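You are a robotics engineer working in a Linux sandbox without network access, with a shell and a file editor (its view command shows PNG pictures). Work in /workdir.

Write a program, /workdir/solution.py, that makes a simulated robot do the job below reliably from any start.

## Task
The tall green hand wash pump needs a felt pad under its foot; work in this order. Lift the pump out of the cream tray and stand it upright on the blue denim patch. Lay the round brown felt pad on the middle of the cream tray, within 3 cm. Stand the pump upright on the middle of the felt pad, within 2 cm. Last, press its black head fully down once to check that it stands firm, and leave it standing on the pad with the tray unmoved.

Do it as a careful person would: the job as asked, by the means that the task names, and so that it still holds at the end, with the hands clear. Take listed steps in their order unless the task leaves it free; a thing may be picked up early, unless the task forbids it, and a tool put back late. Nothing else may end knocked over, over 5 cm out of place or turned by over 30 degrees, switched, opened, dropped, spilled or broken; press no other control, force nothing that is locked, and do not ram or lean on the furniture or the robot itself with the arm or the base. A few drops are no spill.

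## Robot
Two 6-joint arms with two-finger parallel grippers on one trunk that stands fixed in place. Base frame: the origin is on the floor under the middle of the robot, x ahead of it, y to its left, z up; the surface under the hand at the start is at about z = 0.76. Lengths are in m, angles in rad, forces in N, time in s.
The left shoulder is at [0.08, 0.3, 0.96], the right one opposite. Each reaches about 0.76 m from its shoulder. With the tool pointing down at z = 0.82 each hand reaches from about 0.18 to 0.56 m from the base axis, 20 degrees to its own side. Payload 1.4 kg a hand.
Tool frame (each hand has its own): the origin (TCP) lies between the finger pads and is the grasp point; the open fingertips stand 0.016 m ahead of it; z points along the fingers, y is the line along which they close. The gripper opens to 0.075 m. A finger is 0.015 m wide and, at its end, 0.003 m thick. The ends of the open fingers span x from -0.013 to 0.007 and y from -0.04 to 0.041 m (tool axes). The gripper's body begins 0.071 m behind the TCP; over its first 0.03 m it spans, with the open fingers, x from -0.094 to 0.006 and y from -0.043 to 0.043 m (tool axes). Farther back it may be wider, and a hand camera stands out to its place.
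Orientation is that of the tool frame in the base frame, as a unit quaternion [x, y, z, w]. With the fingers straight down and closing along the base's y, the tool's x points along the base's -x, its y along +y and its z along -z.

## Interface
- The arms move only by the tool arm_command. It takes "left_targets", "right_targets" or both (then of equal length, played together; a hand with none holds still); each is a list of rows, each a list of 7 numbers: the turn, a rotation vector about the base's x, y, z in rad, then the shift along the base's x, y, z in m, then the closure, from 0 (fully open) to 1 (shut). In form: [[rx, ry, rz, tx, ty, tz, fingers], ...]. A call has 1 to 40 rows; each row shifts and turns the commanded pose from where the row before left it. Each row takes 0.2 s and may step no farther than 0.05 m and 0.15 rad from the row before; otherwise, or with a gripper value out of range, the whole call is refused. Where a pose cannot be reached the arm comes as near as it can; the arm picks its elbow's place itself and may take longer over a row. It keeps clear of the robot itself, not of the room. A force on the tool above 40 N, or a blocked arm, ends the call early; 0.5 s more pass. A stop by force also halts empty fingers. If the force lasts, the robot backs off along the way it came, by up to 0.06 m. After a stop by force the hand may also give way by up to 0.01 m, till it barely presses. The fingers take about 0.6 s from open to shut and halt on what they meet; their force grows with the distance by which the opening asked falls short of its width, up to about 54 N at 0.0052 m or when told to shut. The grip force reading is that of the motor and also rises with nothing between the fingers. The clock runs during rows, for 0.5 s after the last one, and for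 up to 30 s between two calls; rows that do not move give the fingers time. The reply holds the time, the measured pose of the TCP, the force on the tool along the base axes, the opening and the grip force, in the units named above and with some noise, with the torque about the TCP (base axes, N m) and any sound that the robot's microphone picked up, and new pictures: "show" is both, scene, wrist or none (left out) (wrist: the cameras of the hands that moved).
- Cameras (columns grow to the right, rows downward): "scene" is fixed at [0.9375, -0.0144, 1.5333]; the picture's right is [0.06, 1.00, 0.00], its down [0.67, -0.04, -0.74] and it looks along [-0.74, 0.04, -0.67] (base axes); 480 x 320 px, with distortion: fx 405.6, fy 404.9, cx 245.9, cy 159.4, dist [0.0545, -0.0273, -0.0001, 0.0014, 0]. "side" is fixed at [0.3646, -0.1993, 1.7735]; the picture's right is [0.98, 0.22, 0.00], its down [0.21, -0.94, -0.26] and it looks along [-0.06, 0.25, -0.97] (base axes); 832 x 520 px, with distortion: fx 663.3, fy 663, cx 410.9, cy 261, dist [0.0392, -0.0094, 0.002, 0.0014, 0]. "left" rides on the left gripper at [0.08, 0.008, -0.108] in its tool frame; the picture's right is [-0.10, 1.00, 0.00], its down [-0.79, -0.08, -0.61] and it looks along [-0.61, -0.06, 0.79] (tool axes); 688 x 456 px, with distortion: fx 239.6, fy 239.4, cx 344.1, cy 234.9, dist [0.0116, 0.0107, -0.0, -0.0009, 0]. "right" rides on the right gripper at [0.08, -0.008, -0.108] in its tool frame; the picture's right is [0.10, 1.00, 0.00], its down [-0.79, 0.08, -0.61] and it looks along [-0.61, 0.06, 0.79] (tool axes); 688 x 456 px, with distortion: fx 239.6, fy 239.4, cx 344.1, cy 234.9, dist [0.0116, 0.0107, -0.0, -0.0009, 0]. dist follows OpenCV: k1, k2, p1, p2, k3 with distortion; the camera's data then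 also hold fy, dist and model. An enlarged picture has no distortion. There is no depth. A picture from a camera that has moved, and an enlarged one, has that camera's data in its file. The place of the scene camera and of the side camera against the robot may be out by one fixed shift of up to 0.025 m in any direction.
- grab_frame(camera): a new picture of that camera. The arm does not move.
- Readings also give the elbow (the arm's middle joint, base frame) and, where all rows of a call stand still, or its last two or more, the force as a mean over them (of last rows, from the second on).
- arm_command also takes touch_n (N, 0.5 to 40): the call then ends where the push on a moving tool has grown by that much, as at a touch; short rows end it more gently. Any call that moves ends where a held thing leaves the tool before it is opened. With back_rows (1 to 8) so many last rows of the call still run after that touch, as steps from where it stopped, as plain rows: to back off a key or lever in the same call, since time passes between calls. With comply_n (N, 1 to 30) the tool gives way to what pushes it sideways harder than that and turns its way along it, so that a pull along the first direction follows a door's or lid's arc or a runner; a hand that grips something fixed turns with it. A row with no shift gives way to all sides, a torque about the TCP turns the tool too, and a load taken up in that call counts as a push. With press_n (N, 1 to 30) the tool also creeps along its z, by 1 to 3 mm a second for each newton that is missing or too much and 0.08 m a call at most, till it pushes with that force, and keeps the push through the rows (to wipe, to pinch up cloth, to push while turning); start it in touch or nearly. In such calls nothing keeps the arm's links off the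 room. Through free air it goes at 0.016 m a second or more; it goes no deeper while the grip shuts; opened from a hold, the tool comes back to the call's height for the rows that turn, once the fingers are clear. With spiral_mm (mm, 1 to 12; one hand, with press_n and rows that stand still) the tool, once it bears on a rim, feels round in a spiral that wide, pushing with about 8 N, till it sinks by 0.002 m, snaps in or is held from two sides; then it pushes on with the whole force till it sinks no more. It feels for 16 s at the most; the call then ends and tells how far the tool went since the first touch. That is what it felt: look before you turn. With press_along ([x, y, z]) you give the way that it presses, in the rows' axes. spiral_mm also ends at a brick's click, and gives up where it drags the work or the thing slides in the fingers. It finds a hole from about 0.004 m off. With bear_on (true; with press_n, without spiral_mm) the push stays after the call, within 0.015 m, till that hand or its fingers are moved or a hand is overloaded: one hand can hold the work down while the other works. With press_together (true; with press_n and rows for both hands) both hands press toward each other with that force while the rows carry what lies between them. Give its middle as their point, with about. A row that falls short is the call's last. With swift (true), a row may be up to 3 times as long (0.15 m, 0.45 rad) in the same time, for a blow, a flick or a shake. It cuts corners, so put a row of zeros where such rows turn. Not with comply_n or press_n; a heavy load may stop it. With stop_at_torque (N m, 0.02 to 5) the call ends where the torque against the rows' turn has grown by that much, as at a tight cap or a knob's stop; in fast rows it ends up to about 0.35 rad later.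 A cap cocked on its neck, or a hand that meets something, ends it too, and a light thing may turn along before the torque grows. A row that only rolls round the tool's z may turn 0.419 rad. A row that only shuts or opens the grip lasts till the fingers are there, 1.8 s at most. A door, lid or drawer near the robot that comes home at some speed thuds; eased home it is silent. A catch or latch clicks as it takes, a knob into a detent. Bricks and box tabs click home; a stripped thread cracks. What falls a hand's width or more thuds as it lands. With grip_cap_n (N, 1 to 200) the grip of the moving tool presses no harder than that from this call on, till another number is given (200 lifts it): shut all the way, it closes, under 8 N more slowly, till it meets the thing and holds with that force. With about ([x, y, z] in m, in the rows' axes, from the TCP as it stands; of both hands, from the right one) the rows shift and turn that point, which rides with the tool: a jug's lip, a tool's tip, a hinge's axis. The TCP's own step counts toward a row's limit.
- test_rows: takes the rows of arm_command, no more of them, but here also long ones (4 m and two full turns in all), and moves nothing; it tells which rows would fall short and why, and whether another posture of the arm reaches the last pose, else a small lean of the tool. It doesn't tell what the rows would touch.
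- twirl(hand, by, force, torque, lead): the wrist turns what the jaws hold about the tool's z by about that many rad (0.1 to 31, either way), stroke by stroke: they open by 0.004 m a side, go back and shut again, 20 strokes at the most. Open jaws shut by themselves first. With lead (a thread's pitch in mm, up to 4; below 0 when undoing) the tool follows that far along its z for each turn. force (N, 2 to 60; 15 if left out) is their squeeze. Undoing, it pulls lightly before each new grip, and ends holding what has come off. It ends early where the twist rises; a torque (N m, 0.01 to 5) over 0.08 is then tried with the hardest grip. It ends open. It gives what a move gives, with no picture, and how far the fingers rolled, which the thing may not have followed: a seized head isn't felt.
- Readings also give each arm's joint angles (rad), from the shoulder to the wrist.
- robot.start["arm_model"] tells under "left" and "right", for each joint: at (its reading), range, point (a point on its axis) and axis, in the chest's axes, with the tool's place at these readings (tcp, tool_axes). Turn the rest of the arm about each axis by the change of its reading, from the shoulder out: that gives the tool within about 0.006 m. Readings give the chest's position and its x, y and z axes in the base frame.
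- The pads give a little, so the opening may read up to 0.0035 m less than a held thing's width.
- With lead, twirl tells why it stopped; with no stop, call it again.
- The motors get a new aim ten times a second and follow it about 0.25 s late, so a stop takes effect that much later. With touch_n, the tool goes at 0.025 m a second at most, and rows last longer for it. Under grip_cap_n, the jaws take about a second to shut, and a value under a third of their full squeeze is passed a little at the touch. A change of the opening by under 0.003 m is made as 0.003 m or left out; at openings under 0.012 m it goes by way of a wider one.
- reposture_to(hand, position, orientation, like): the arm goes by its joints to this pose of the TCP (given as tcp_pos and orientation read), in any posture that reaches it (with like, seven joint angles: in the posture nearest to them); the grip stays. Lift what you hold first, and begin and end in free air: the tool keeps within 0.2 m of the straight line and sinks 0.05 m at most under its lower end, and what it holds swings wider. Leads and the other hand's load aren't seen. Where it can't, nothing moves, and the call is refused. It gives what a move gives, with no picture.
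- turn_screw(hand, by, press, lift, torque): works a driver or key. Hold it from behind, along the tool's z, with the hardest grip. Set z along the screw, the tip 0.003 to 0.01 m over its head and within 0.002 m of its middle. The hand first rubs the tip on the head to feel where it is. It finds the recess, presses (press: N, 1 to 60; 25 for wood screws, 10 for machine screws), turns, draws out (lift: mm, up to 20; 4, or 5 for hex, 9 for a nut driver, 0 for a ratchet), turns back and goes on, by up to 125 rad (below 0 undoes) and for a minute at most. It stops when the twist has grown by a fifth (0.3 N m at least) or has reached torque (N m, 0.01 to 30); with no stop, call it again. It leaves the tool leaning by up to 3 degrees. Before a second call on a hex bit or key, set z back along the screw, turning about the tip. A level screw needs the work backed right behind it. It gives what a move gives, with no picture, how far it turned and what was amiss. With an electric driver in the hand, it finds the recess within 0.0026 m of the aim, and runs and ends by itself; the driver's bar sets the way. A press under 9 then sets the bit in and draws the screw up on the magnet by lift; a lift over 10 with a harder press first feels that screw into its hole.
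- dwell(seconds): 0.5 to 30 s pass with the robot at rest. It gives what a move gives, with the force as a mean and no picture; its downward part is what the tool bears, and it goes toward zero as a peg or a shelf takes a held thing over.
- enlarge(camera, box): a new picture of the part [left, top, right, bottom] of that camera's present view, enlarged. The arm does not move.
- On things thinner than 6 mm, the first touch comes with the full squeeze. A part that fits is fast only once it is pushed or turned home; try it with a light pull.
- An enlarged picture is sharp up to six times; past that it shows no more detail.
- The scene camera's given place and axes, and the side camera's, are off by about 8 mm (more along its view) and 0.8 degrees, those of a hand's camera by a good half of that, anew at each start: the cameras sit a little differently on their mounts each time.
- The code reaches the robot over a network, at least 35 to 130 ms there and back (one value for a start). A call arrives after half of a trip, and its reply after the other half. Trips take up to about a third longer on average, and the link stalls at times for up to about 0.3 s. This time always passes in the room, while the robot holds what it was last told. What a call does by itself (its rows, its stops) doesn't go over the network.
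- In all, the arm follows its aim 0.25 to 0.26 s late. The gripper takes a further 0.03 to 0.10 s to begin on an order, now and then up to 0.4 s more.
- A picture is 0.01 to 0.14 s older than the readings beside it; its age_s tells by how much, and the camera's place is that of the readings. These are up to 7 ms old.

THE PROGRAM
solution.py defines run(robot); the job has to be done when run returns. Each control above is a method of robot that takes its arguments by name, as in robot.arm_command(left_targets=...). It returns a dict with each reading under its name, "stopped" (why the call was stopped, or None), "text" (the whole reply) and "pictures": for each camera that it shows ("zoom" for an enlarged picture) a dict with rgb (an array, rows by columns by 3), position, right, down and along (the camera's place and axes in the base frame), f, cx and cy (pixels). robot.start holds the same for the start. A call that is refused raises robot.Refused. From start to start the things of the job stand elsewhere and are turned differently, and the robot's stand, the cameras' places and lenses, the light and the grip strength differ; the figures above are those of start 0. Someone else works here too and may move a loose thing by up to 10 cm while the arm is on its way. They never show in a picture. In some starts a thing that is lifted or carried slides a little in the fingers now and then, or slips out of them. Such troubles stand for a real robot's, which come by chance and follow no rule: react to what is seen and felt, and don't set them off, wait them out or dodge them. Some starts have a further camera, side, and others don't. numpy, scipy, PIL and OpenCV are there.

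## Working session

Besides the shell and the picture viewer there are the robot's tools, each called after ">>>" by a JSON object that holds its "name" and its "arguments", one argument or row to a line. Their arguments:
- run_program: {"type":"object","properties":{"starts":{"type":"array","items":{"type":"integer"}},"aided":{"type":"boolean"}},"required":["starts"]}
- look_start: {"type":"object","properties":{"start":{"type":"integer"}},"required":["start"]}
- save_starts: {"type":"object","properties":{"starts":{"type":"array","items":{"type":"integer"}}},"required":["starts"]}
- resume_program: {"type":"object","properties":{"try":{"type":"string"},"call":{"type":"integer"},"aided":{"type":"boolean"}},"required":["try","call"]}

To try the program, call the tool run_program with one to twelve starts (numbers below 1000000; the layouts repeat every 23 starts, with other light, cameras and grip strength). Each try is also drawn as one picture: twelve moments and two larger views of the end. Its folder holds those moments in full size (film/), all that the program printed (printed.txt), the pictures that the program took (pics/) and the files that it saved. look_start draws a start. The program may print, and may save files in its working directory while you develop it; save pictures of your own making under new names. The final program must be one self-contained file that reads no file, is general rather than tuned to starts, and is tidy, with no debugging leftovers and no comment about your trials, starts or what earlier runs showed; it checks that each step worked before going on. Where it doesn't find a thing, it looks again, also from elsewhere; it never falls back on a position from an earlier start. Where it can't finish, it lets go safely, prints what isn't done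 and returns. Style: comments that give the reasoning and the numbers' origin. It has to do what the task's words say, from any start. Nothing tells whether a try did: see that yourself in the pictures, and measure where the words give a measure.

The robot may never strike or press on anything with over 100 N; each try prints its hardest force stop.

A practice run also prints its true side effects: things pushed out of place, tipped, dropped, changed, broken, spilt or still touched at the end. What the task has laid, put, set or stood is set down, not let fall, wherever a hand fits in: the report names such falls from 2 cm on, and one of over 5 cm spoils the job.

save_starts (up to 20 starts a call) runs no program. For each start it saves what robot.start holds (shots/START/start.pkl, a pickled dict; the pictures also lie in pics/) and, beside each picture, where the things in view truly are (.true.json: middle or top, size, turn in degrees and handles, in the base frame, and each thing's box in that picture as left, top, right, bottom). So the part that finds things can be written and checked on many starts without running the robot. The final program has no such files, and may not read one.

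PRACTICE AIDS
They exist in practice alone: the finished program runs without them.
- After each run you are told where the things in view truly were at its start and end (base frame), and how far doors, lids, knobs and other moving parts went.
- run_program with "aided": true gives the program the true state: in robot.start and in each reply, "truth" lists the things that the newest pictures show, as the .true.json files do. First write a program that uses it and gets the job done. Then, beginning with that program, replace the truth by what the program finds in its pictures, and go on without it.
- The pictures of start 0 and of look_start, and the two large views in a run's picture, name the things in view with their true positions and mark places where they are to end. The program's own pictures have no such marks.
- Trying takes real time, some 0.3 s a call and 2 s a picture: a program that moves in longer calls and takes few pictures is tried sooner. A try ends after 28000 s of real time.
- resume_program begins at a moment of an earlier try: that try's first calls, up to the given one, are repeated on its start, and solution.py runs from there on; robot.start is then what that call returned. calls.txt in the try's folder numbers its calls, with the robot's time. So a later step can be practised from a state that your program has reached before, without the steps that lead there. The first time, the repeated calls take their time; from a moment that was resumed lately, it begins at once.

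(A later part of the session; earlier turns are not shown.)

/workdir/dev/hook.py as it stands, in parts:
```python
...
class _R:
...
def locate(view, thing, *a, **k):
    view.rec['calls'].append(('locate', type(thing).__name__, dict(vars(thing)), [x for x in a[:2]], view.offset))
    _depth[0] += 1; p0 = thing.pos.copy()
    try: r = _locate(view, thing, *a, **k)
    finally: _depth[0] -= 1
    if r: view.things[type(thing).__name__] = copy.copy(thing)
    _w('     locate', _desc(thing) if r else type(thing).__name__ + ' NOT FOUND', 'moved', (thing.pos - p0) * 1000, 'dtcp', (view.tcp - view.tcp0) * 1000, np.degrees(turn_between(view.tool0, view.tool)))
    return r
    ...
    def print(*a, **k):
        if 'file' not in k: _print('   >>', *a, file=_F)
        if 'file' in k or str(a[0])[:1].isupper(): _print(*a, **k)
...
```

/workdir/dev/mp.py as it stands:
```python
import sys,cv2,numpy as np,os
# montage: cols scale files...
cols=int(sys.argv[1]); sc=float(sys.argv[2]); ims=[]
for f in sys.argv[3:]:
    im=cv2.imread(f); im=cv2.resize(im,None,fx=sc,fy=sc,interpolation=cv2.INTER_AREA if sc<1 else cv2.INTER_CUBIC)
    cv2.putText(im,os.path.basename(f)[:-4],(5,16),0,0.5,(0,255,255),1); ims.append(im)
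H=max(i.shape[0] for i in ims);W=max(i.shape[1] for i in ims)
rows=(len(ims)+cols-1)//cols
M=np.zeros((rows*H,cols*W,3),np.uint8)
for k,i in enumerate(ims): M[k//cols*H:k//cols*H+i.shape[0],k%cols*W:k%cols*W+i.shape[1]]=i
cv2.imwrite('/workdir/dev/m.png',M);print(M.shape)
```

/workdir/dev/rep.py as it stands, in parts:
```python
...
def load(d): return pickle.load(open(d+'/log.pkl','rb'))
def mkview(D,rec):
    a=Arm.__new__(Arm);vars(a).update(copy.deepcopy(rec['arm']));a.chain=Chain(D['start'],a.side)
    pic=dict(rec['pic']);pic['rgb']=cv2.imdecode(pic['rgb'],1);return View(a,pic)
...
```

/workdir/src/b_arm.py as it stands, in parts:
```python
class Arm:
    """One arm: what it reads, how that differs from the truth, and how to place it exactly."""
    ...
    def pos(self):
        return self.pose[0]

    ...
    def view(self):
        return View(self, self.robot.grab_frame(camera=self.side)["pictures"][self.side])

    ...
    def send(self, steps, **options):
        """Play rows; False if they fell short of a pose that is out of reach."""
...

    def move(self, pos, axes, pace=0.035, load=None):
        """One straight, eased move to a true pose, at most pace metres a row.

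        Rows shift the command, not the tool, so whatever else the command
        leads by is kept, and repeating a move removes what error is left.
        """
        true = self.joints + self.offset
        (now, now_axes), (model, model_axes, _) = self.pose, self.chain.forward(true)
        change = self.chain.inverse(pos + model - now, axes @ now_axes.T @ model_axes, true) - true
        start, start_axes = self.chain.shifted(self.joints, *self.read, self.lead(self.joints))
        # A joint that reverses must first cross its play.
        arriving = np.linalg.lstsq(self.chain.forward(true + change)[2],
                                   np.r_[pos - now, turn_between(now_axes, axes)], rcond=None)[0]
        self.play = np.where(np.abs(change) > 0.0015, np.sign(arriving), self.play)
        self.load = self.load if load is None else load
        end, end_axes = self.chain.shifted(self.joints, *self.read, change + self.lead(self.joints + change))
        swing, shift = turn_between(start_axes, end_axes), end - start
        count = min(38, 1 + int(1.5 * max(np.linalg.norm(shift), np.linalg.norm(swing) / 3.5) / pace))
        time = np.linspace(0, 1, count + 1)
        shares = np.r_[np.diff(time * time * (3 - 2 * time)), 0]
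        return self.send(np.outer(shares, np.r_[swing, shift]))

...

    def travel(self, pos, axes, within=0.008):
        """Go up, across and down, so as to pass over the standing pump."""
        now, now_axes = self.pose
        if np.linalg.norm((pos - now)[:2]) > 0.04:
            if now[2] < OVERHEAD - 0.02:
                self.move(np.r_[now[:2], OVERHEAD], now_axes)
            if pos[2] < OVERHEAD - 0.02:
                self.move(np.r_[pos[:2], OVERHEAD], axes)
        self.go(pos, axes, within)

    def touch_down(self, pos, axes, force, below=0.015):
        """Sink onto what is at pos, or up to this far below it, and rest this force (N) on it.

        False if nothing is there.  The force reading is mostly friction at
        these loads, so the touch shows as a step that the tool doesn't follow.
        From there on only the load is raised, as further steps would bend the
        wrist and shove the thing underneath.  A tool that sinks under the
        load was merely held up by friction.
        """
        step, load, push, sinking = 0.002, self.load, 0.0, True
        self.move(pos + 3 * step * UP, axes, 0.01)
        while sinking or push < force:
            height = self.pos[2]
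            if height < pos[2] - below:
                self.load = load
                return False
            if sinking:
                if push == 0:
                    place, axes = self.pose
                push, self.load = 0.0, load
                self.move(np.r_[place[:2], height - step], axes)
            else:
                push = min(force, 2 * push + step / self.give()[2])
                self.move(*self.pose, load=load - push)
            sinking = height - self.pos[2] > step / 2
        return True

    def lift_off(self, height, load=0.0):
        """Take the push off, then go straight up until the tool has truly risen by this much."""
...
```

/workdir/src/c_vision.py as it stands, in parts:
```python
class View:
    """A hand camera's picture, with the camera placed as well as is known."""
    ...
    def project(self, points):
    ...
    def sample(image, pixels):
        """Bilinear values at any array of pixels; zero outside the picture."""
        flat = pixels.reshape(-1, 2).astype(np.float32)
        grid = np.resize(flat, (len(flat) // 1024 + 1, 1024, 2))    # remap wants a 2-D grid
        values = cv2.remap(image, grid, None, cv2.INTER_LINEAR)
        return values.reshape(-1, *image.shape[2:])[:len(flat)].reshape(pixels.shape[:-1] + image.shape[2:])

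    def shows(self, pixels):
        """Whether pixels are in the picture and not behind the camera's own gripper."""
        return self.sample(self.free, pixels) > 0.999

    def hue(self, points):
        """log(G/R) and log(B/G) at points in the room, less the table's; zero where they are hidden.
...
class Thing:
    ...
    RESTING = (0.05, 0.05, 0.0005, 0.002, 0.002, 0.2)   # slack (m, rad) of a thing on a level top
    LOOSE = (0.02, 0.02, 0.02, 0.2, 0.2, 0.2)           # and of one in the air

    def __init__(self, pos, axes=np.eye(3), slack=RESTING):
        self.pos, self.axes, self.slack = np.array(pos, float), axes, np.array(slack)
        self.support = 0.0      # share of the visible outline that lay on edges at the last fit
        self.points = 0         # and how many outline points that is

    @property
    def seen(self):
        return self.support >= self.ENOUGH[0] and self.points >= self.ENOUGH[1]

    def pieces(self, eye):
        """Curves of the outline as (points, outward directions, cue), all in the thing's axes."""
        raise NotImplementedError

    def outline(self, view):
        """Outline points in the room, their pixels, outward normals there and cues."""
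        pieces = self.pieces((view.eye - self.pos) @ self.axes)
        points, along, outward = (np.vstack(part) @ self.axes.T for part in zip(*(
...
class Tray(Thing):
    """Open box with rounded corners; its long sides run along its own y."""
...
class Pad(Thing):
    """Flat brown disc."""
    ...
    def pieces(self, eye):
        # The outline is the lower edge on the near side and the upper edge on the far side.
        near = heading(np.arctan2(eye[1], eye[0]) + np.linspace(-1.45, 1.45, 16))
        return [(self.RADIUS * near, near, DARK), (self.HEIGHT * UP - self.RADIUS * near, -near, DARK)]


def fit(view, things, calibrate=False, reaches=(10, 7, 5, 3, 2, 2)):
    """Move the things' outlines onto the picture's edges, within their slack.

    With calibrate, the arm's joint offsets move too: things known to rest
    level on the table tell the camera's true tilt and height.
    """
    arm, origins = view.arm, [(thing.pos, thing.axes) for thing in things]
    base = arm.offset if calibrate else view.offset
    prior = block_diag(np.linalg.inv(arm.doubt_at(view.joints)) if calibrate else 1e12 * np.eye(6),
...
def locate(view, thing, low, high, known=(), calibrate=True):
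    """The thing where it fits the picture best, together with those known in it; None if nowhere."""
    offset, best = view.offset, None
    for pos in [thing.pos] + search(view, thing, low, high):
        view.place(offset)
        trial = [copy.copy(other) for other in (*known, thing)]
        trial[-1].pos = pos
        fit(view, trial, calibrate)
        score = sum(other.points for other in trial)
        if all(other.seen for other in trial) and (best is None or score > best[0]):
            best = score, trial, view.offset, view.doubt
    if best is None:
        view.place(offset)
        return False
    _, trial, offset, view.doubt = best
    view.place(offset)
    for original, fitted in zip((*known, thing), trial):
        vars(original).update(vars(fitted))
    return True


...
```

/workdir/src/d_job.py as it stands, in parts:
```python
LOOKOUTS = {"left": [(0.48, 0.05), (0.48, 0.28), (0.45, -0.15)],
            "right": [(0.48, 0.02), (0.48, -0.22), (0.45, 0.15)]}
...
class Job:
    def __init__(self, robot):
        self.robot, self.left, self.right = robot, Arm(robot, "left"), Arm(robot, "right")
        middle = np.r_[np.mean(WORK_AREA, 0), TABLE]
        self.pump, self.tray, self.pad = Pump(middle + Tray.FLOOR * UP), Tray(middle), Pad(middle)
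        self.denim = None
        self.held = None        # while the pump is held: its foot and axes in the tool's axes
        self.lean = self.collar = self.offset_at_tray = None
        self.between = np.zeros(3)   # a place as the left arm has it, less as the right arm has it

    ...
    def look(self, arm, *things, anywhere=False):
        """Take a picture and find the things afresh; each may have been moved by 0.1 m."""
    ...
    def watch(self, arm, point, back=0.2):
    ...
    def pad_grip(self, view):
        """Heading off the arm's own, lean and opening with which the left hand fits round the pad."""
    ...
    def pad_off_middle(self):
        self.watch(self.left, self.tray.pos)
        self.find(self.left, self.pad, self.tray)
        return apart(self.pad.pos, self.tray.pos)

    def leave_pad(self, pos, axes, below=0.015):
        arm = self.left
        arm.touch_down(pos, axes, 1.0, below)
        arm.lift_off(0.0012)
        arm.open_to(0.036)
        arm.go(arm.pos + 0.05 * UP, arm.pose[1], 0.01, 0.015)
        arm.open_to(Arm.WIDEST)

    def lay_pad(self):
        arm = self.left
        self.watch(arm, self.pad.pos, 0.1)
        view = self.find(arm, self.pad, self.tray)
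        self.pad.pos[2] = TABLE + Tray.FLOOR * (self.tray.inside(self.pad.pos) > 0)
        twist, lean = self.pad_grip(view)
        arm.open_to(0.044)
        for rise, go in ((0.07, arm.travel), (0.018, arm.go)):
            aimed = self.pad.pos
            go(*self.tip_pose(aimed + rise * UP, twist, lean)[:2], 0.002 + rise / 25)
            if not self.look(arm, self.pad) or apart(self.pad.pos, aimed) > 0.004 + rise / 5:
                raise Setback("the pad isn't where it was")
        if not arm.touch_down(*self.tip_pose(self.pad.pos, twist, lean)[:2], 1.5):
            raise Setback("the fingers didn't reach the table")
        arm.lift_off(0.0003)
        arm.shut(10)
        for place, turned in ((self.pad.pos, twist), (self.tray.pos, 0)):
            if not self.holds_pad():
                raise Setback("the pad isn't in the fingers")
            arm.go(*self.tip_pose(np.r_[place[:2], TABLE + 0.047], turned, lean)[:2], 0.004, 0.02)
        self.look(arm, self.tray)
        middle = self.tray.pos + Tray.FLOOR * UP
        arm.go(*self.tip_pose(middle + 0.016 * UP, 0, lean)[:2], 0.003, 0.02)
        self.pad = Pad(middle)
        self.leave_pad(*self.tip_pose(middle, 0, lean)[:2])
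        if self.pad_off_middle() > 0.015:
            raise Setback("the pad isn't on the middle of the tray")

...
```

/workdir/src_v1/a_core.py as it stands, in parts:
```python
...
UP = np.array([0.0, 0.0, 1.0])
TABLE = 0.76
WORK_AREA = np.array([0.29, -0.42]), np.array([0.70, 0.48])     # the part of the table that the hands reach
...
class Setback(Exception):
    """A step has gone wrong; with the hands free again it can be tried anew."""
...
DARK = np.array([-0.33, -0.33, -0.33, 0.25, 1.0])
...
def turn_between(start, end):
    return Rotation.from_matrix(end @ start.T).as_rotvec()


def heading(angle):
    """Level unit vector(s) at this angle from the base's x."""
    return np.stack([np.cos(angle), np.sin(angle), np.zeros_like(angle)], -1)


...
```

```bash
cd /workdir; n=$(grep -n "== lay_pad" runs/015_start17/trace.txt | head -1 | cut -d: -f1); sed -n "$n,\$p" runs/015_start17/trace.txt | cut -c1-170 | head -90
```

```text
== lay_pad
== watch
46 l mv [186.6   2.9   1.7] at [408.3  82.7 969.7] err [-1.8 -0.  -0.3] [-0.  -0.1 -0.6] F [-4.2  1.6 -1.8] w 74.9
== find
47 PIC left foot [ 437. -220.  764.] tilt [0. 0.]/0 pad [381 285 762] tray [435  50] denim [ 432 -218] 
     locate Pad NOT FOUND moved [0. 0. 0.] dtcp [0. 0. 0.] [0. 0. 0.]
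     locate Tray 0.94/61 [441.5  54.7 759.8] tilt [-0.  0.] moved [32.8 -7.6 -0. ] dtcp [-0.8  1.   1.2] [ 0.1 -0.1  0.2]
== watch
48 l mv [-56.9  35.9  -0.9] at [351.9 119.3 971. ] err [ 1.4 -0.3  1. ] [ 0.2 -0.1  0.3] F [ 2.6 -1.2  1.1] w 74.9
49 PIC left foot [ 437. -220.  764.] tilt [0. 0.]/0 pad [381 285 762] tray [435  50] denim [ 432 -218] 
     locate Pad NOT FOUND moved [0. 0. 0.] dtcp [0. 0. 0.] [0. 0. 0.]
     locate Tray 0.90/87 [441.6  55.4 759.7] tilt [-0.  0.] moved [ 0.1  0.8 -0. ] dtcp [0.  0.4 0.1] [ 0.1 -0.   0.1]
== watch
50 l mv [-18.   17.2  -1. ] at [334.2 135.4 970.9] err [ 0.3 -1.5  0.9] [-0.2 -0.5 -0.1] F [ 2.2 -3.5  1.1] w 74.9
51 PIC left foot [ 437. -220.  764.] tilt [0. 0.]/0 pad [381 285 762] tray [435  50] denim [ 432 -218] 
     locate Pad 0.91/29 [675.1 104.1 760. ] tilt [0. 0.] moved [180.1  74.1  -0. ] dtcp [ 0.1 -0.   0. ] [ 0. -0. -0.]
     locate Tray 0.91/94 [441.6  56.2 759.7] tilt [-0.  0.] moved [-0.   0.8 -0. ] dtcp [ 0.1 -0.   0.2] [ 0. -0. -0.]
== pad_grip
   >> grip [-6.6  0.  45.   1.3] 429
52 l grip 0.41 w 44.1 0.0 at [333.6 135.6 970.5]
53 l mv [332.9 -28.4  14.5] at [626.4 130.4 946.5] err [-40.1  23.2 -38.5] [4.  9.3 0.1] F [-9.5  4.1 -3.2] w 44.1
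   !! STOPPED stopped in row 7 (left hand): the arm was blocked (forearm on something outside); the commanded pose is now the measured one
   >> Setback: the left arm was stopped: stopped in row 7 (left hand): the arm was blocked (forearm on something outside); the commanded pose is now the measured one
== free_left
55 l mv [ 0.   0.  64.8] at [633.8 125.5 943.1] err [ -9.3   3.9 -41.9] [1.9 6.  0.1] F [-3.8  2.1 -7.4] w 44.1
56 l mv [ 9.3 -3.9 41.9] at [630.  127.5 946.3] err [-13.1   5.9 -38.7] [2.5 7.2 0.1] F [ -5.    2.7 -12.4] w 44.1
   !! STOPPED stopped in row 4 (left hand): the arm was blocked (hand on something outside); the commanded pose is now the measured one
   >> Setback: the left arm was stopped: stopped in row 4 (left hand): the arm was blocked (hand on something outside); the commanded pose is now the measured one
== free_left
58 l mv [ 0.   0.  42.2] at [614.5 135.6 952.9] err [-12.4   5.5 -32.1] [0.4 1.3 0.3] F [ 5.6 -1.  -0.9] w 44.1
59 l mv [12.4 -5.5 32.1] at [606.7 138.5 958.8] err [-20.2   8.4 -26.2] [1.3 3.  0.3] F [13.7 -3.8 -3.2] w 44.1
60 l mv [20.2 -8.4 26.2] at [605.8 139.3 958.9] err [-21.1   9.2 -26.1] [1.6 3.  0.2] F [  1.4   0.3 -10.1] w 44.1
61 l mv [21.1 -9.2 26.1] at [605.6 139.4 959.8] err [-21.3   9.3 -25.2] [1.7 3.3 0.4] F [  1.5   1.2 -11.1] w 44.1
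62 l mv [21.3 -9.3 25.2] at [605.4 139.4 960.5] err [-21.5   9.3 -24.5] [1.6 3.3 0.3] F [ -0.2   1.2 -13.6] w 44.1
   !! left hand out of reach, approached as far as the arm can row 2 (row 2: the arm is stretched; short by 0.012 m and 0.035 rad)
63 l mv [21.5 -9.3 24.5] at [605.5 139.3 960.7] err [-21.4   9.2 -24.3] [1.6 3.2 0.3] F [ -3.2   0.1 -15.1] w 44.1
64 l grip 0.00 w 74.9 0.1 at [605.6 139.3 960.7]
== free_right
== lay_pad
== watch
   !! STOPPED stopped in row 3 (left hand): the force on the tool passed its limit at 40 N (the readings are from after the stop); the commanded pose is now the measured 
   >> Setback: the left arm was stopped: stopped in row 3 (left hand): the force on the tool passed its limit at 40 N (the readings are from after the stop); the commande
== free_left
66 l mv [ 0.   0.  30.3] at [595.6 139.9 959.6] err [-10.5   3.3 -25.4] [ 1.6  5.2 -0.1] F [-13.2   4.3  -9.8] w 74.9
67 l mv [10.5 -3.3 25.4] at [598.9 140.5 961.3] err [ -7.3   3.9 -23.7] [1.6 4.4 0.2] F [ -6.5   2.  -11.9] w 74.9
68 l mv [ 7.3 -3.9 23.7] at [600.6 139.3 961.5] err [ -5.5   2.7 -23.5] [1.4 3.4 0. ] F [ -4.1   0.6 -13. ] w 74.9
69 l mv [ 5.5 -2.7 23.5] at [598.7 140.  963.8] err [ -7.5   3.4 -21.2] [1.8 4.2 0. ] F [ -9.2   3.2 -18. ] w 74.9
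   !! STOPPED stopped in row 3 (left hand): the arm was blocked (hand on something outside); the commanded pose is now the measured one
   >> Setback: the left arm was stopped: stopped in row 3 (left hand): the arm was blocked (hand on something outside); the commanded pose is now the measured one
== free_left
71 l mv [ 0.  0. 27.] at [594.1 143.6 960.5] err [ -0.3  -0.2 -24.5] [-0.2  0.2  0.3] F [ 8.1 -2.9 -5.4] w 74.9
72 l mv [ 0.3  0.2 24.5] at [581.4 148.7 965.7] err [-12.9   4.9 -19.3] [1.3 3.1 0. ] F [ 4.4 -1.9 -5.2] w 74.9
   !! left hand out of reach, approached as far as the arm can row 2 (row 2: the arm can't take that pose from this posture; short by 0.011 m and 0.017 rad)
73 l mv [12.9 -4.9 19.3] at [571.7 154.  975.1] err [-22.6  10.2  -9.9] [2.  4.4 0.3] F [ 7.2 -1.2 -2.8] w 74.9
74 l grip 0.00 w 74.9 0.0 at [571.6 153.9 974.7]
== free_right
== lay_pad
== watch
75 l mv [  8.3 -19.2  -4.7] at [587.1 140.4 969.7] err [ 7.2  5.7 -0.3] [-0.3 -1.4  1.4] F [15.7 -3.7 -0.6] w 74.9
76 l mv [-7.2 -5.7  0.3] at [582.6 139.4 970.9] err [2.7 4.7 0.9] [-0.1 -0.7  0.4] F [-1.2  2.6 -5.4] w 74.9
== find
77 PIC left foot [ 437. -220.  764.] tilt [0. 0.]/0 pad [381 285 762] tray [435  50] denim [ 432 -218] 
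     locate Pad NOT FOUND moved [0. 0. 0.] dtcp [0. 0. 0.] [0. 0. 0.]
     locate Tray NOT FOUND moved [0. 0. 0.] dtcp [0. 0. 0.] [0. 0. 0.]
== watch
78 l mv [-69.4  16.5  -0.9] at [ 523.8  138.1 1002.5] err [ 10.6 -17.8  32.5] [-3.  -5.5 -1.9] F [ 3.2 -0.8  1.2] w 74.9
79 l mv [-10.6  17.8 -32.5] at [511.1 154.5 975.3] err [-2.1 -1.4  5.3] [-0.5 -0.5 -0.4] F [ 0.9 -1.4  1.9] w 74.9
80 PIC left foot [ 437. -220.  764.] tilt [0. 0.]/0 pad [381 285 762] tray [435  50] denim [ 432 -218] 
     locate Pad NOT FOUND moved [0. 0. 0.] dtcp [0. 0. 0.] [0. 0. 0.]
     locate Tray 0.97/36 [440.4  58.4 759.7] tilt [-0.  0.] moved [-1.2  2.2 -0. ] dtcp [-0.3  0.   0.2] [-0.  0.  0.]
== watch
81 l mv [-176.8  -17.6   -5.5] at [334.6 137.2 968.4] err [ 0.7  0.3 -1.6] [ 0.4  0.2 -0.2] F [ 3.8 -1.3  0.6] w 74.9
82 PIC left foot [ 437. -220.  764.] tilt [0. 0.]/0 pad [381 285 762] tray [435  50] denim [ 432 -218] 
     locate Pad 0.94/30 [ 694.4 -146.3  760. ] tilt [0. 0.] moved [  19.2 -250.7   -0. ] dtcp [ 0.7 -0.5  1.7] [-0.2 -0.3  0. ]
     locate Tray 0.91/94 [440.1  55.2 759.7] tilt [-0.  0.] moved [-0.2 -3.2 -0. ] dtcp [-0.1 -0.   0.2] [-0.   0.1  0. ]
== pad_grip
   >> Setback: the pad is out of reach
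== free_left
83 l mv [ 0.   0.  16.4] at [332.4 137.6 984.3] err [-2.1  0.4 -0.7] [ 0.1 -0.2 -0.1] F [ 0.3  0.4 -1.4] w 74.9
84 l grip 0.00 w 74.9 0.0 at [332.5 137.6 984.4]
== free_right
== lay_pad
== watch
85 l mv [ 172.3 -149.9  -14.4] at [506.6 -13.  971.9] err [ 1.8 -0.6  1.9] [-0.4  0.1  0.3] F [-6.5  4.9 -2.5] w 74.9
== find
86 PIC left foot [ 437. -220.  764.] tilt [0. 0.]/0 pad [381 285 762] tray [435  50] denim [ 432 -218] 
     locate Pad NOT FOUND moved [0. 0. 0.] dtcp [0. 0. 0.] [0. 0. 0.]
     locate Tray NOT FOUND moved [0. 0. 0.] dtcp [0. 0. 0.] [0. 0. 0.]
== watch
87 PIC left foot [ 437. -220.  764.] tilt [0. 0.]/0 pad [381 285 762] tray [435  50] denim [ 432 -218] 
```

View /workdir/runs/015_start17/film.png

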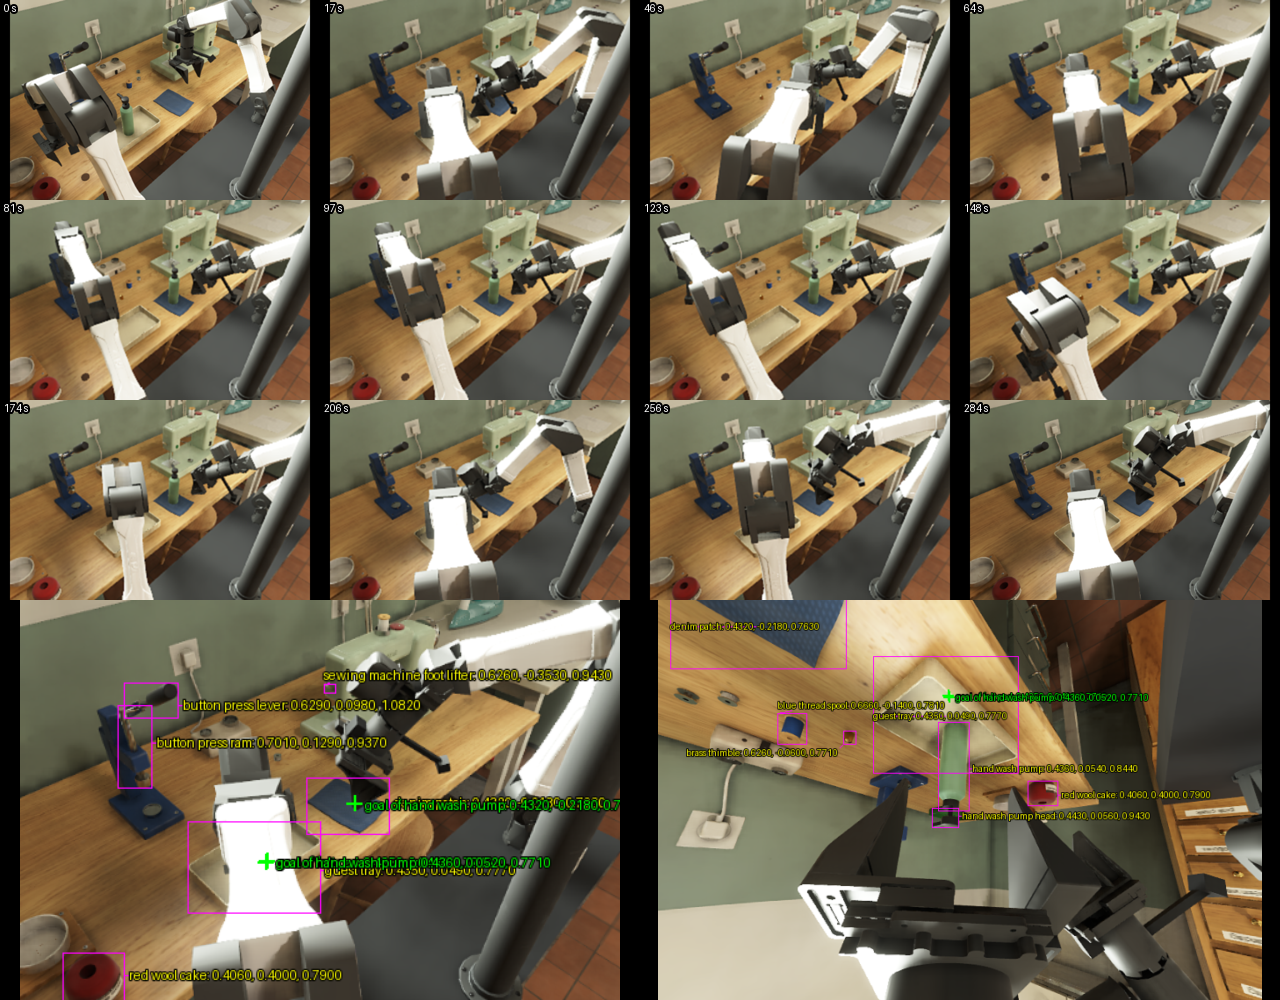

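```bash
cd /workdir; sed -n 1,16p runs/015_start17/trace.txt | cut -c1-170; python3 dev/mp.py 2 0.5 runs/015_start17/v003l.jpg runs/015_start17/v047l.jpg runs/015_start17/v049l.jpg runs/015_start17/v051l.jpg
```

```text
== survey
     fit Fingers 0.96/77 [392.3 296.8 892.1] tilt [ 0.1 -0.3] moved [-4.7 -0.3  7.1]
     fit Fingers 0.96/77 [ 401.6 -300.1  877.5] tilt [0.2 0.4] moved [ 3.9  0.6 -5.8]
== watch
1 l mv [  0.   0. 100.] at [396.4 297.5 982.7] err [-0.6  0.4 -2.3] [ 0.1  0.6 -0. ] F [-2.9  0.2 -1.2] w 74.9
2 l mv [-114.1 -129.9  -12.7] at [283.8 166.9 972.1] err [ 1.5 -0.7  2.1] [-0.3 -0.2 -0.1] F [2.7 0.7 1.3] w 74.9
3 PIC left foot [435.  50. 764.] tilt [0. 0.]/0 pad [381 285 762] tray [435  50] denim [ 432 -218] 
     locate Pump 1.00/76 [438.2  55.  764. ] tilt [0. 0.] moved [-56.8  25.    0. ] dtcp [2.5 2.6 0.2] [ 1.  -0.8 -0.1]
     locate Tray 0.91/88 [440.   54.  759.9] tilt [-0. -0.] moved [-55.   24.   -0.1] dtcp [ 3.6  2.  -0.2] [ 0.8 -1.1 -0. ]
     locate Pad NOT FOUND moved [0. 0. 0.] dtcp [ 3.6  2.  -0.2] [ 0.8 -1.1 -0. ]
== watch
== find
4 PIC left foot [435.  50. 764.] tilt [0. 0.]/0 pad [381 285 762] tray [435  50] denim [ 432 -218] 
     locate Pump 1.00/76 [440.7  53.7 764.1] tilt [0. 0.] moved [-0.3  0.1  0. ] dtcp [ 0.  -0.  -0.1] [ 0. -0. -0.]
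     locate Tray 0.91/88 [439.9  54.1 759.9] tilt [-0. -0.] moved [-0.   0.  -0.1] dtcp [-0.1 -0.   0. ] [ 0.  0. -0.]
   >> denim [ 437.7 -210.3  764. ]
(912, 1376, 3)
```

View /workdir/dev/m.png

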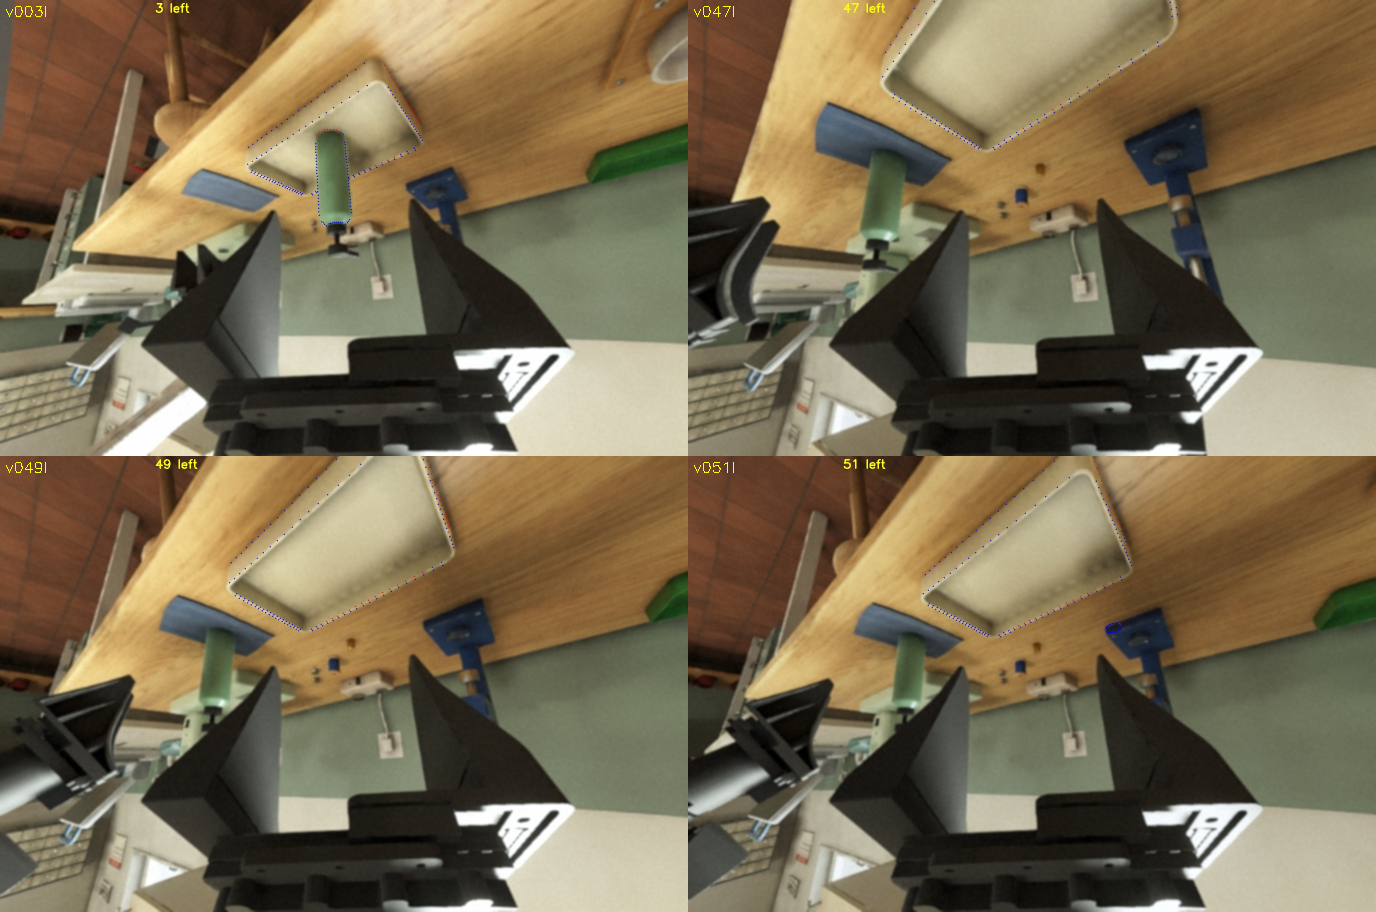

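```bash
cd /workdir; n=$(grep -n "== lay_pad" runs/015_start13/trace.txt | head -1 | cut -d: -f1); sed -n "$n,\$p" runs/015_start13/trace.txt | cut -c1-160 | head -62; python3 - <<'E'
import json,glob
for s in range(23):
    T={}
    for f in glob.glob(f'/workdir/shots/{s}/**/*.true.json',recursive=True):
        d=json.load(open(f)); d=d if isinstance(d,list) else d.get('things',d)
        for t in d: T[t['name']]=t
    p,t=T['felt pad']['centre'],T['guest tray']['centre']
    print((round(p[0]-t[0],3),round(p[1]-t[1],3),p[0],p[1]),end=' ')
E
```

```text
== lay_pad
== watch
50 l mv [ 48.8 155.8   0.1] at [271.  192.7 971.9] err [ 2.2 -0.4  1.9] [ 0.3 -0.6 -0.1] F [ 2.3 -0.7  0.7] w 75.0
== find
51 PIC left foot [ 427.2 -272.   764. ] tilt [1. 0.]/0 pad [360 152 762] tray [435   0] denim [ 432 -268] 
     locate Pad 1.00/32 [359.  148.6 759.8] tilt [ 0. -0.] moved [ 1.2  1.  -0.1] dtcp [ 1.2 -0.5  1. ] [-0.1 -0.1  0.1]
     locate Tray 0.88/91 [429.5  -5.5 760. ] tilt [ 0. -0.] moved [ 8.1 -8.2 -0. ] dtcp [ 1.4 -0.4  1. ] [-0.1 -0.2  0.4]
== pad_grip
   >> grip [ 11.5 -40.   25.   22.3] 0
52 l grip 0.41 w 44.0 0.0 at [271.9 192.6 972.5]
53 l mv [ 86.2 -40.1  12.5] at [356.9 151.9 983.1] err [-1.3 -0.6 -1.9] [ 0.1 -0.3  0.1] F [-3.7  1.9 -2.4] w 44.0
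54 l mv [   1.3    0.6 -137.3] at [359.1 153.6 848. ] err [0.9 1.2 2.2] [ 0.  -0.2  0.1] F [-0.7 -0.3  2.9] w 44.0
55 PIC left foot [ 427.2 -272.   764. ] tilt [1. 0.]/0 pad [360 152 762] tray [435   0] denim [ 432 -268] 
     locate Pad 1.00/32 [362.3 147.4 759.9] tilt [ 0. -0.] moved [ 2.6 -1.3 -0.1] dtcp [ 0.3 -0.4  4. ] [-0.4 -0.5 -0.4]
56 l mv [  1.3  -2.1 -58.3] at [361.5 149.7 793.4] err [ 0.8 -1.5 -0.3] [-0.2  0.1  0. ] F [0.4 0.5 2.5] w 44.0
57 PIC left foot [ 427.2 -272.   764. ] tilt [1. 0.]/0 pad [360 152 762] tray [435   0] denim [ 432 -268] 
     locate Pad 1.00/32 [360.5 145.9 759.9] tilt [ 0. -0.] moved [-1.8 -1.5 -0. ] dtcp [-0.5  0.5  0.2] [0.2 0.1 0.3]
58 l mv [ -2.1  -0.5 -12. ] at [358.1 150.2 781.1] err [-0.8  0.6 -0.6] [0.1 0.7 0. ] F [ 1.8 -0.6  1.2] w 44.0
59 l mv [ 0.  0. -2.] at [358.1 150.1 780.2] err [ 0.  -0.1  1.2] [-0.1 -0.3  0.1] F [1.8 1.2 4.2] w 44.0
60 l mv [0. 0. 0.] at [358.  150.3 780. ] err [-0.1  0.2 -0.2] [-0. -0.  0.] F [-1.8  0.1  4.8] w 44.0
61 l mv [0. 0. 0.] at [358.  150.3 779.9] err [ 0.  -0.  -0.1] [ 0.  -0.  -0.2] F [1.4 0.4 6.7] w 44.0
62 l mv [0. 0. 0.] at [358.  150.1 780.1] err [-0.  -0.2  0.2] [0. 0. 0.] F [-0.8  1.4  3.3] w 44.0
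63 l mv [0. 0. 1.] at [358.1 150.4 780.4] err [ 0.1  0.3 -0.7] [-0.1  0.  -0.1] F [ 0.4 -0.1  0.1] w 44.0
64 l grip 1.00 w 25.1 10.9 at [357.7 150.5 780.2]
65 l mv [ 1.2 -0.9 42.5] at [357.5 150.6 820.5] err [-1.4  0.9 -2.3] [0.2 0.8 0.2] F [ 0.4  1.1 -2.1] w 25.1
66 l mv [  68.8 -153.5    2.3] at [428.2  -3.8 826.7] err [ 1.8 -0.9  3.9] [ 0.1 -0.6  0.2] F [-3.5  3.9  0.2] w 25.1
67 l mv [-1.8  0.9 -3.9] at [427.7  -3.  823.2] err [ 1.3 -0.1  0.4] [-0.3 -0.5 -0.1] F [ 0.1 -1.2  1.6] w 25.1
68 PIC left foot [ 427.2 -272.   764. ] tilt [1. 0.]/0 pad [432  -3 802] tray [435   0] denim [ 432 -268] 
     locate Tray 0.66/48 [453.5 -14.5 760. ] tilt [0.1 0. ] moved [24.1 -9.   0.1] dtcp [ 3.8  0.2 -0.3] [ 0.7 -1.2  1.1]
69 l mv [ 18.9  -9.1 -27. ] at [448.3 -11.5 796. ] err [-2.   0.4  0.2] [0.1 0.4 0.1] F [-4.1  3.2  0.9] w 25.1
== leave_pad
70 l mv [  2.   -0.4 -10.2] at [451.2 -12.4 787. ] err [ 0.9 -0.4  1.2] [ 0.1 -0.1 -0.1] F [ 1.2 -0.5  2.5] w 25.1
71 l mv [ 0.  0. -2.] at [451.2 -12.4 786.8] err [-0.  -0.   1.8] [-0.  0.  0.] F [ 0.8 -0.5  4.2] w 25.1
72 l mv [0. 0. 0.] at [451.1 -12.4 786.7] err [-0.1 -0.  -0.1] [-0.1  0.  -0. ] F [0.1 0.2 3.8] w 25.1
73 l mv [0. 0. 0.] at [451.1 -12.4 786.5] err [-0.  -0.  -0.2] [-0.  0.  0.] F [-1.   0.5  5. ] w 25.1
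74 l mv [0. 0. 0.] at [451.2 -12.6 786.8] err [ 0.1 -0.2  0.3] [0. 0. 0.] F [-1.4  0.   4. ] w 25.1
75 l mv [0. 0. 1.] at [451.4 -12.4 787.2] err [ 0.2  0.2 -0.6] [ 0. -0. -0.] F [ 0.1 -1.   1.6] w 25.1
76 l mv [0. 0. 1.] at [451.4 -12.4 787.2] err [ 0.  0. -1.] [0. 0. 0.] F [ 0.3 -0.6  0.9] w 25.1
77 l mv [0. 0. 1.] at [451.4 -12.4 787.3] err [ 0.   0.  -0.9] [0. 0. 0.] F [ 0.3 -1.6  0.2] w 25.1
78 l mv [0. 0. 1.] at [451.4 -12.4 787.4] err [-0.   0.  -0.9] [-0.  0.  0.] F [ 0.4 -1.1  0.3] w 25.1
79 l mv [0. 0. 1.] at [451.4 -12.4 787.5] err [ 0.   0.  -0.9] [0. 0. 0.] F [ 2.7 -4.2  0.3] w 25.1
80 l mv [0. 0. 1.] at [451.4 -12.4 787.5] err [ 0.  0. -1.] [0. 0. 0.] F [ 0.4 -0.6  0.1] w 25.1
81 l mv [0. 0. 1.] at [451.5 -12.3 787.5] err [ 0.1  0.1 -1. ] [0. 0. 0.] F [ 0.5 -0.9 -0.7] w 25.1
82 l mv [0. 0. 1.] at [451.4 -12.2 787.6] err [-0.1  0.1 -0.9] [ 0. -0. -0.] F [ 1.8 -1.8 -1.3] w 25.1
83 l grip 0.52 w 36.1 0.1 at [451.2 -12.4 787.7]
84 l mv [ 0.  0. 50.] at [451.2 -10.9 837.5] err [-0.   1.5 -0.2] [0.3 0.5 0. ] F [ 2.8 -3.4 -1.4] w 36.1
85 l grip 0.00 w 75.0 0.1 at [451.2 -11.  837.5]
== pad_off_middle
== watch
86 l mv [  0.    0.  147.5] at [450.3 -10.4 989.2] err [-0.9  0.6  4.2] [-0.4 -0.5 -0.2] F [-4.8  4.3 -2.6] w 75.0
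87 l mv [-153.1  120.7  -19.2] at [297.8 108.9 967.2] err [ 0.5 -1.5 -2.8] [0.2 0.1 0.2] F [ 2.4 -1.6  1.6] w 75.0
== find
88 PIC left foot [ 427.2 -272.   764. ] tilt [1. 0.]/0 pad [451 -12 766] tray [435   1] denim [ 432 -268] 
     locate Pad 1.00/32 [467.6 -21.8 764. ] tilt [-0. -0.] moved [14.  -7.3 -0. ] dtcp [ 0.1 -0.3  0.5] [-0.1 -0.1 -0. ]
     locate Tray 0.89/92 [436.4   1.  760.1] tilt [0. 0.] moved [-17.1  15.5   0.1] dtcp [-4.   0.8 -4.8] [0.1 1.3 0.8]
   >> Setback: the pad isn't on the middle of the tray
== free_left
89 l mv [ 0.   0.  22.5] at [293.3 109.4 984.3] err [-0.5 -0.3 -0.7] [0.1 0.2 0. ] F [ 0.   0.5 -1.8] w 75.0
90 l grip 0.00 w 75.0 0.0 at [293.4 109.4 984.3]
== free_right
== lay_pad
== watch
(-0.003, 0.217, 0.432, 0.267) (-0.054, 0.239, 0.481, 0.289) (0.05, 0.158, 0.535, 0.208) (0.026, 0.187, 0.461, 0.237) (-0.018, 0.151, 0.467, 0.201) (0.015, 0.169, 0.5, 0.219) (-0.098, 0.213, 0.437, 0.263) (-0.085, 0.22, 0.4, 0.27) (-0.044, 0.201, 0.441, 0.301) (0.076, 0.2, 0.561, 0.25) (0.031, 0.208, 0.566, 0.308) (0.08, 0.235, 0.565, 0.335) (0.04, 0.179, 0.525, 0.229) (-0.075, 0.152, 0.36, 0.152) (-0.023, 0.164, 0.462, 0.214) (0.074, 0.166, 0.559, 0.216) (-0.025, 0.183, 0.41, 0.233) (-0.054, 0.235, 0.381, 0.285) (0.071, 0.154, 0.556, 0.254) (0.018, 0.232, 0.503, 0.332) (-0.063, 0.211, 0.422, 0.261) (-0.04, 0.198, 0.495, 0.248) (0.07, 0.179, 0.555, 0.179) 
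```

```bash
cd /workdir; ls shots/0 shots/0/pics; cat > dev/t10.py <<'E'
exec(open('/workdir/dev/rep.py').read())
import json
np.set_printoptions(precision=2)
def stats(v,p):
    a=heading(np.arange(12)*np.pi/6)
    ins=v.project(p.pos+0.002*UP+0.006*a);ring=v.project(p.pos+0.002*UP+0.023*a);sh=v.shows(ring)
    i=np.median(v.sample(v.log,ins),0);r=v.sample(v.log,ring)[sh]
    lighter=((r-i).mean(1)>0.3).mean()
    return np.r_[np.median(v.hue(p.pos+0.002*UP+0.006*a),0),(np.median(r,0)-i).mean(),lighter,np.median(v.hue(p.pos+0.002*UP+0.023*a)[sh],0),np.linalg.norm(p.pos-v.eye)]
R=[]
class Rb: pass
for s in range(40):
    S=pickle.load(open(f'shots/{s}/start.pkl','rb'));r=Rb();r.start=S;a=Arm(r,'left');v=View(a,S['pictures']['left'])
    T={}
    for f in glob.glob(f'shots/{s}/**/*.true.json',recursive=True):
        d=json.load(open(f)); d=d if isinstance(d,list) else d.get('things',d)
        for t in d: T[t['name']]=t
    tp=np.array(T['felt pad']['centre']);p=Pad(np.r_[0.495,0.03,TABLE])
    ok=locate(v,p,*WORK_AREA,calibrate=False)
    print(s,tp[:2],ok and ((p.pos-tp)[:2]*1000).round(),ok and stats(v,p))
E
python3 dev/t10.py
```

```text
shots/0:
pics
start.pkl

shots/0/pics:
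000_left.json
000_left.png
000_left.true.json
000_right.json
000_right.png
000_right.true.json
000_scene.json
000_scene.png
000_scene.true.json
000_side.json
000_side.png
000_side.true.json
0 [0.43 0.27] [-5.  4.] [-0.07  0.11  0.89  1.    0.09  0.14  0.26]
1 [0.48 0.29] [13. -3.] [-0.1   0.07  0.83  1.    0.04  0.09  0.29]
2 [0.54 0.21] [-4. 11.] [-0.09  0.11  0.84  1.    0.04  0.12  0.33]
3 [0.46 0.24] [-32. 195.] [-0.67  0.31  1.22  1.   -0.84  0.27  0.29]
4 [0.47 0.2 ] [ 24. 225.] [-0.68  0.31  0.85  1.   -0.77  0.25  0.32]
5 [0.5  0.22] False False
6 [0.44 0.26] [-7. -2.] [-0.16  0.04  0.71  1.    0.05  0.13  0.26]
7 [0.4  0.27] [-0. -1.] [-0.13  0.06  0.73  1.    0.    0.02  0.25]
8 [0.44 0.3 ] [ 3. -3.] [-0.13  0.08  0.76  1.    0.03  0.01  0.26]
9 [0.56 0.25] [10.  4.] [-0.06  0.16  0.66  1.   -0.01  0.06  0.35]
10 [0.57 0.31] [-19.  -5.] [-0.11  0.12  0.65  1.   -0.04  0.    0.33]
11 [0.56 0.34] [  3. -10.] [-0.13  0.08  0.79  1.   -0.1  -0.06  0.34]
12 [0.53 0.23] [-11.   7.] [-0.06  0.15  0.64  1.   -0.04 -0.06  0.31]
13 [0.36 0.15] [-11.  -2.] [-0.11  0.12  0.61  1.   -0.01 -0.02  0.28]
14 [0.46 0.21] False False
15 [0.56 0.22] [ 4. -6.] [-0.08  0.1   0.58  1.   -0.09 -0.13  0.35]
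16 [0.41 0.23] [-2.  0.] [-0.09  0.13  0.73  1.    0.03  0.03  0.26]
17 [0.38 0.28] [-5. -1.] [-0.1   0.13  0.76  1.    0.   -0.02  0.24]
18 [0.56 0.25] [ 3. 18.] [-0.08  0.1   0.64  1.   -0.03  0.01  0.34]
19 [0.5  0.33] [-6.  0.] [-0.07  0.14  0.66  1.   -0.02 -0.02  0.3 ]
20 [0.42 0.26] False False
21 [0.49 0.25] [-9. -9.] [-0.14  0.08  0.64  1.    0.03  0.06  0.3 ]
22 [0.56 0.18] False False
23 [0.43 0.27] [-4.  1.] [-0.08  0.14  0.77  1.    0.02  0.02  0.26]
24 [0.48 0.29] [ 7. -8.] [-0.14  0.07  0.84  1.    0.06  0.17  0.29]
25 [0.54 0.21] [-53. 221.] [-0.72  0.25  1.18  1.   -0.74  0.3   0.32]
26 [0.46 0.24] [12.  1.] [-0.07  0.13  0.84  1.    0.07  0.19  0.29]
27 [0.47 0.2 ] [ 18. 233.] [-0.85  0.3   1.38  1.   -0.72  0.25  0.31]
28 [0.5  0.22] False False
29 [0.44 0.26] [-8. -4.] [-0.15  0.05  0.67  1.    0.03  0.06  0.26]
30 [0.4  0.27] [0. 4.] [-0.13  0.1   0.66  1.    0.   -0.03  0.25]
31 [0.44 0.3 ] [ 8. -3.] [-0.14  0.07  0.83  1.    0.08  0.1   0.27]
32 [0.56 0.25] [12. -1.] [-0.13  0.1   0.61  1.   -0.02  0.01  0.35]
33 [0.57 0.31] [-6. -5.] [-0.07  0.11  0.75  1.    0.01  0.04  0.34]
34 [0.56 0.34] [-59. 156.] [-0.87  0.33  1.53  1.   -0.65  0.23  0.35]
35 [0.53 0.23] [-6.  2.] [-0.13  0.1   0.72  1.    0.04  0.13  0.32]
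36 [0.36 0.15] [-4.  1.] [-0.01  0.16  0.64  1.    0.03  0.03  0.28]
37 [0.46 0.21] False False
38 [0.56 0.22] [5. 2.] [-0.05  0.15  0.68  1.   -0.04 -0.01  0.35]
39 [0.41 0.23] [ 1. -2.] [-0.13  0.07  0.7   1.    0.03  0.05  0.26]
```

```bash
cd /workdir; python3 - <<'E'
s=open('src/b_arm.py').read()
s=s.replace('''    def move(self, pos, axes, pace=0.035, load=None):
        """One straight, eased move to a true pose, at most pace metres a row.
''','''    def rows_to(self, pos, axes, pace, load):
        """Rows for one straight, eased move to a true pose, at most pace metres each.
''')
s=s.replace("        self.load = self.load if load is None else load\n","        self.load = load\n")
i=s.index("        return self.send(np.outer(shares");j=s.index("    def travel")
s=s[:i]+'''        return np.outer(shares, np.r_[swing, shift])

    def move(self, pos, axes, pace=0.035, load=None):
        """One move; if it runs into something, the arm goes back to where it came from."""
        start, start_load = self.pose, self.load
        try:
            return self.send(self.rows_to(pos, axes, pace, start_load if load is None else load))
        except Setback as stop:
            if "held thing" not in str(stop):
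                self.send(self.rows_to(*start, pace, start_load))
            raise

    def go(self, pos, axes, within=0.008, pace=0.035, load=None):
        """Move to a true pose and correct until the tool is within this distance of it."""
        start = self.pose
        for corrections in range(6):
            in_reach = self.move(pos, axes, pace, load)
            now, now_axes = self.pose
            miss = np.linalg.norm(pos - now)
            if not in_reach or (miss < within and np.linalg.norm(turn_between(now_axes, axes)) < 0.01 + 3 * within):
                break
            if corrections and miss > 0.016:    # friction leaves 0.013 at the most
                self.move(*start, pace)
                raise Setback(f"something is in the {self.side} hand's way")

'''+s[j:]
open('src/b_arm.py','w').write(s)

s=open('src/c_vision.py').read()
s=s.replace('''    @property
    def seen(self):
        return self.support >= self.ENOUGH[0] and self.points >= self.ENOUGH[1]
''','''    def seen(self, view):
        return self.support >= self.ENOUGH[0] and self.points >= self.ENOUGH[1]
''')
s=s.replace("other.seen for other","other.seen(view) for other")
s=s.replace('''(self.HEIGHT * UP - self.RADIUS * near, -near, DARK)]
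''','''(self.HEIGHT * UP - self.RADIUS * near, -near, DARK)]

    def seen(self, view):
        # Many dark spots have such an outline, but the felt has nearly the wood's
        # hue (within 0.1 of the figures below) and is 0.6 or more darker than all round it.
        circle, top = heading(np.arange(12) * np.pi / 6), self.pos + self.HEIGHT * UP
        felt, around = top + 0.006 * circle, view.project(top + 0.023 * circle)
        brown = np.abs(np.median(view.hue(felt), 0) - [-0.1, 0.1]).max() < 0.2
        lighter = view.sample(view.log, around).mean(1) - np.median(view.sample(view.log, view.project(felt))) > 0.25
        return super().seen(view) and brown and (lighter | ~view.shows(around)).mean() > 0.7
''')
open('src/c_vision.py','w').write(s)

s=open('src/d_job.py').read()
s=s.replace('''        self.look(arm, self.tray)
        middle = self.tray.pos + Tray.FLOOR * UP
''','')
s=s.replace('''        twist, lean = self.pad_grip(view)
''','''        twist, lean = self.pad_grip(view)
        to_middle = np.r_[(self.tray.pos - self.pad.pos)[:2], TABLE + Tray.FLOOR - self.pad.pos[2]]
''')
s=s.replace('''        for place, turned in ((self.pad.pos, twist), (self.tray.pos, 0)):''','''        middle = self.pad.pos + to_middle
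        for place, turned in ((self.pad.pos, twist), (middle, 0)):''')
s=s.replace("arm.lift_off(0.0012)","arm.lift_off(0.0025)")
s=s.replace("if self.pad_off_middle() > 0.015:","if self.pad_off_middle() > 0.018:")
s=s.replace("Tray(middle), Pad(middle)","Tray(middle), Pad(np.r_[LOOKOUTS['left'][1], TABLE])")
s=s.replace("self.watch(arm, self.pad.pos, 0.1)","self.watch(arm, self.pad.pos, 0.12)")
open('src/d_job.py','w').write(s)
E
cat > dev/t11.py <<'E'
exec(open('/workdir/dev/rep.py').read())
np.set_printoptions(precision=2)
for run in sorted(glob.glob('runs/01[15]_*')):
    D=load(run);out=[]
    for r in D['views']:
        if r['side']!='left' or r['n']==0: continue
        v=mkview(D,r);tp=np.array(r['truth']['felt pad']['centre'])
        p=Pad(np.r_[0.48,0.28,TABLE+(0.004 if tp[2]>0.764 else 0)])
        ok=locate(v,p,*WORK_AREA)
        px=v.project(tp); vis=v.shows(px[None])[0] and np.linalg.norm(tp[:2]-r['truth']['hand wash pump']['centre'][:2])>0.03 and tp[2]<0.77
        e=np.linalg.norm((p.pos-tp)[:2])*1000
        if ok and e>25: out.append('FP%d:%s'%(r['n'],p.pos))
        elif ok: out.append('.')
        elif vis: out.append('miss%d'%r['n'])
        else: out.append('_')
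    print(run,' '.join(out))
E
time python3 dev/t11.py
```

```text
runs/011_start0 . . _ . . . _ . . . . _ _ _ _ _ _ _ _ _ _ _ _ _ _ _
runs/011_start13 . . _ . . . _ . . .
runs/011_start17 _ _ _ _ _ _ . . . _ . . . . _ _ FP176:[ 0.51 -0.08  0.76] FP181:[ 0.51 -0.08  0.76] . _ _ _ .
runs/011_start8 . . _ . . . _ . . . . . . _ _ _ _ .
runs/015_start13 . . . _ _ . . . _ . . . . _ . . _ . _ _ _ _ _ _ _ _ _ _ _ _ _ _
runs/015_start17 _ _ miss21 _ _ _ _ _ _ _ _ _ _ _ _ _ _ . . . _ . . _ . _ _ _ _ _ _ _ _ _ _ _ _ _ _ _
runs/015_start8 . . FP24:[ 0.54 -0.02  0.76] _ . . . _ . . _ _ _ _ _ _ _ _ _ _ _ _ _ _ _
real	0m31.482s
user	0m31.500s
sys	0m0.152s
```

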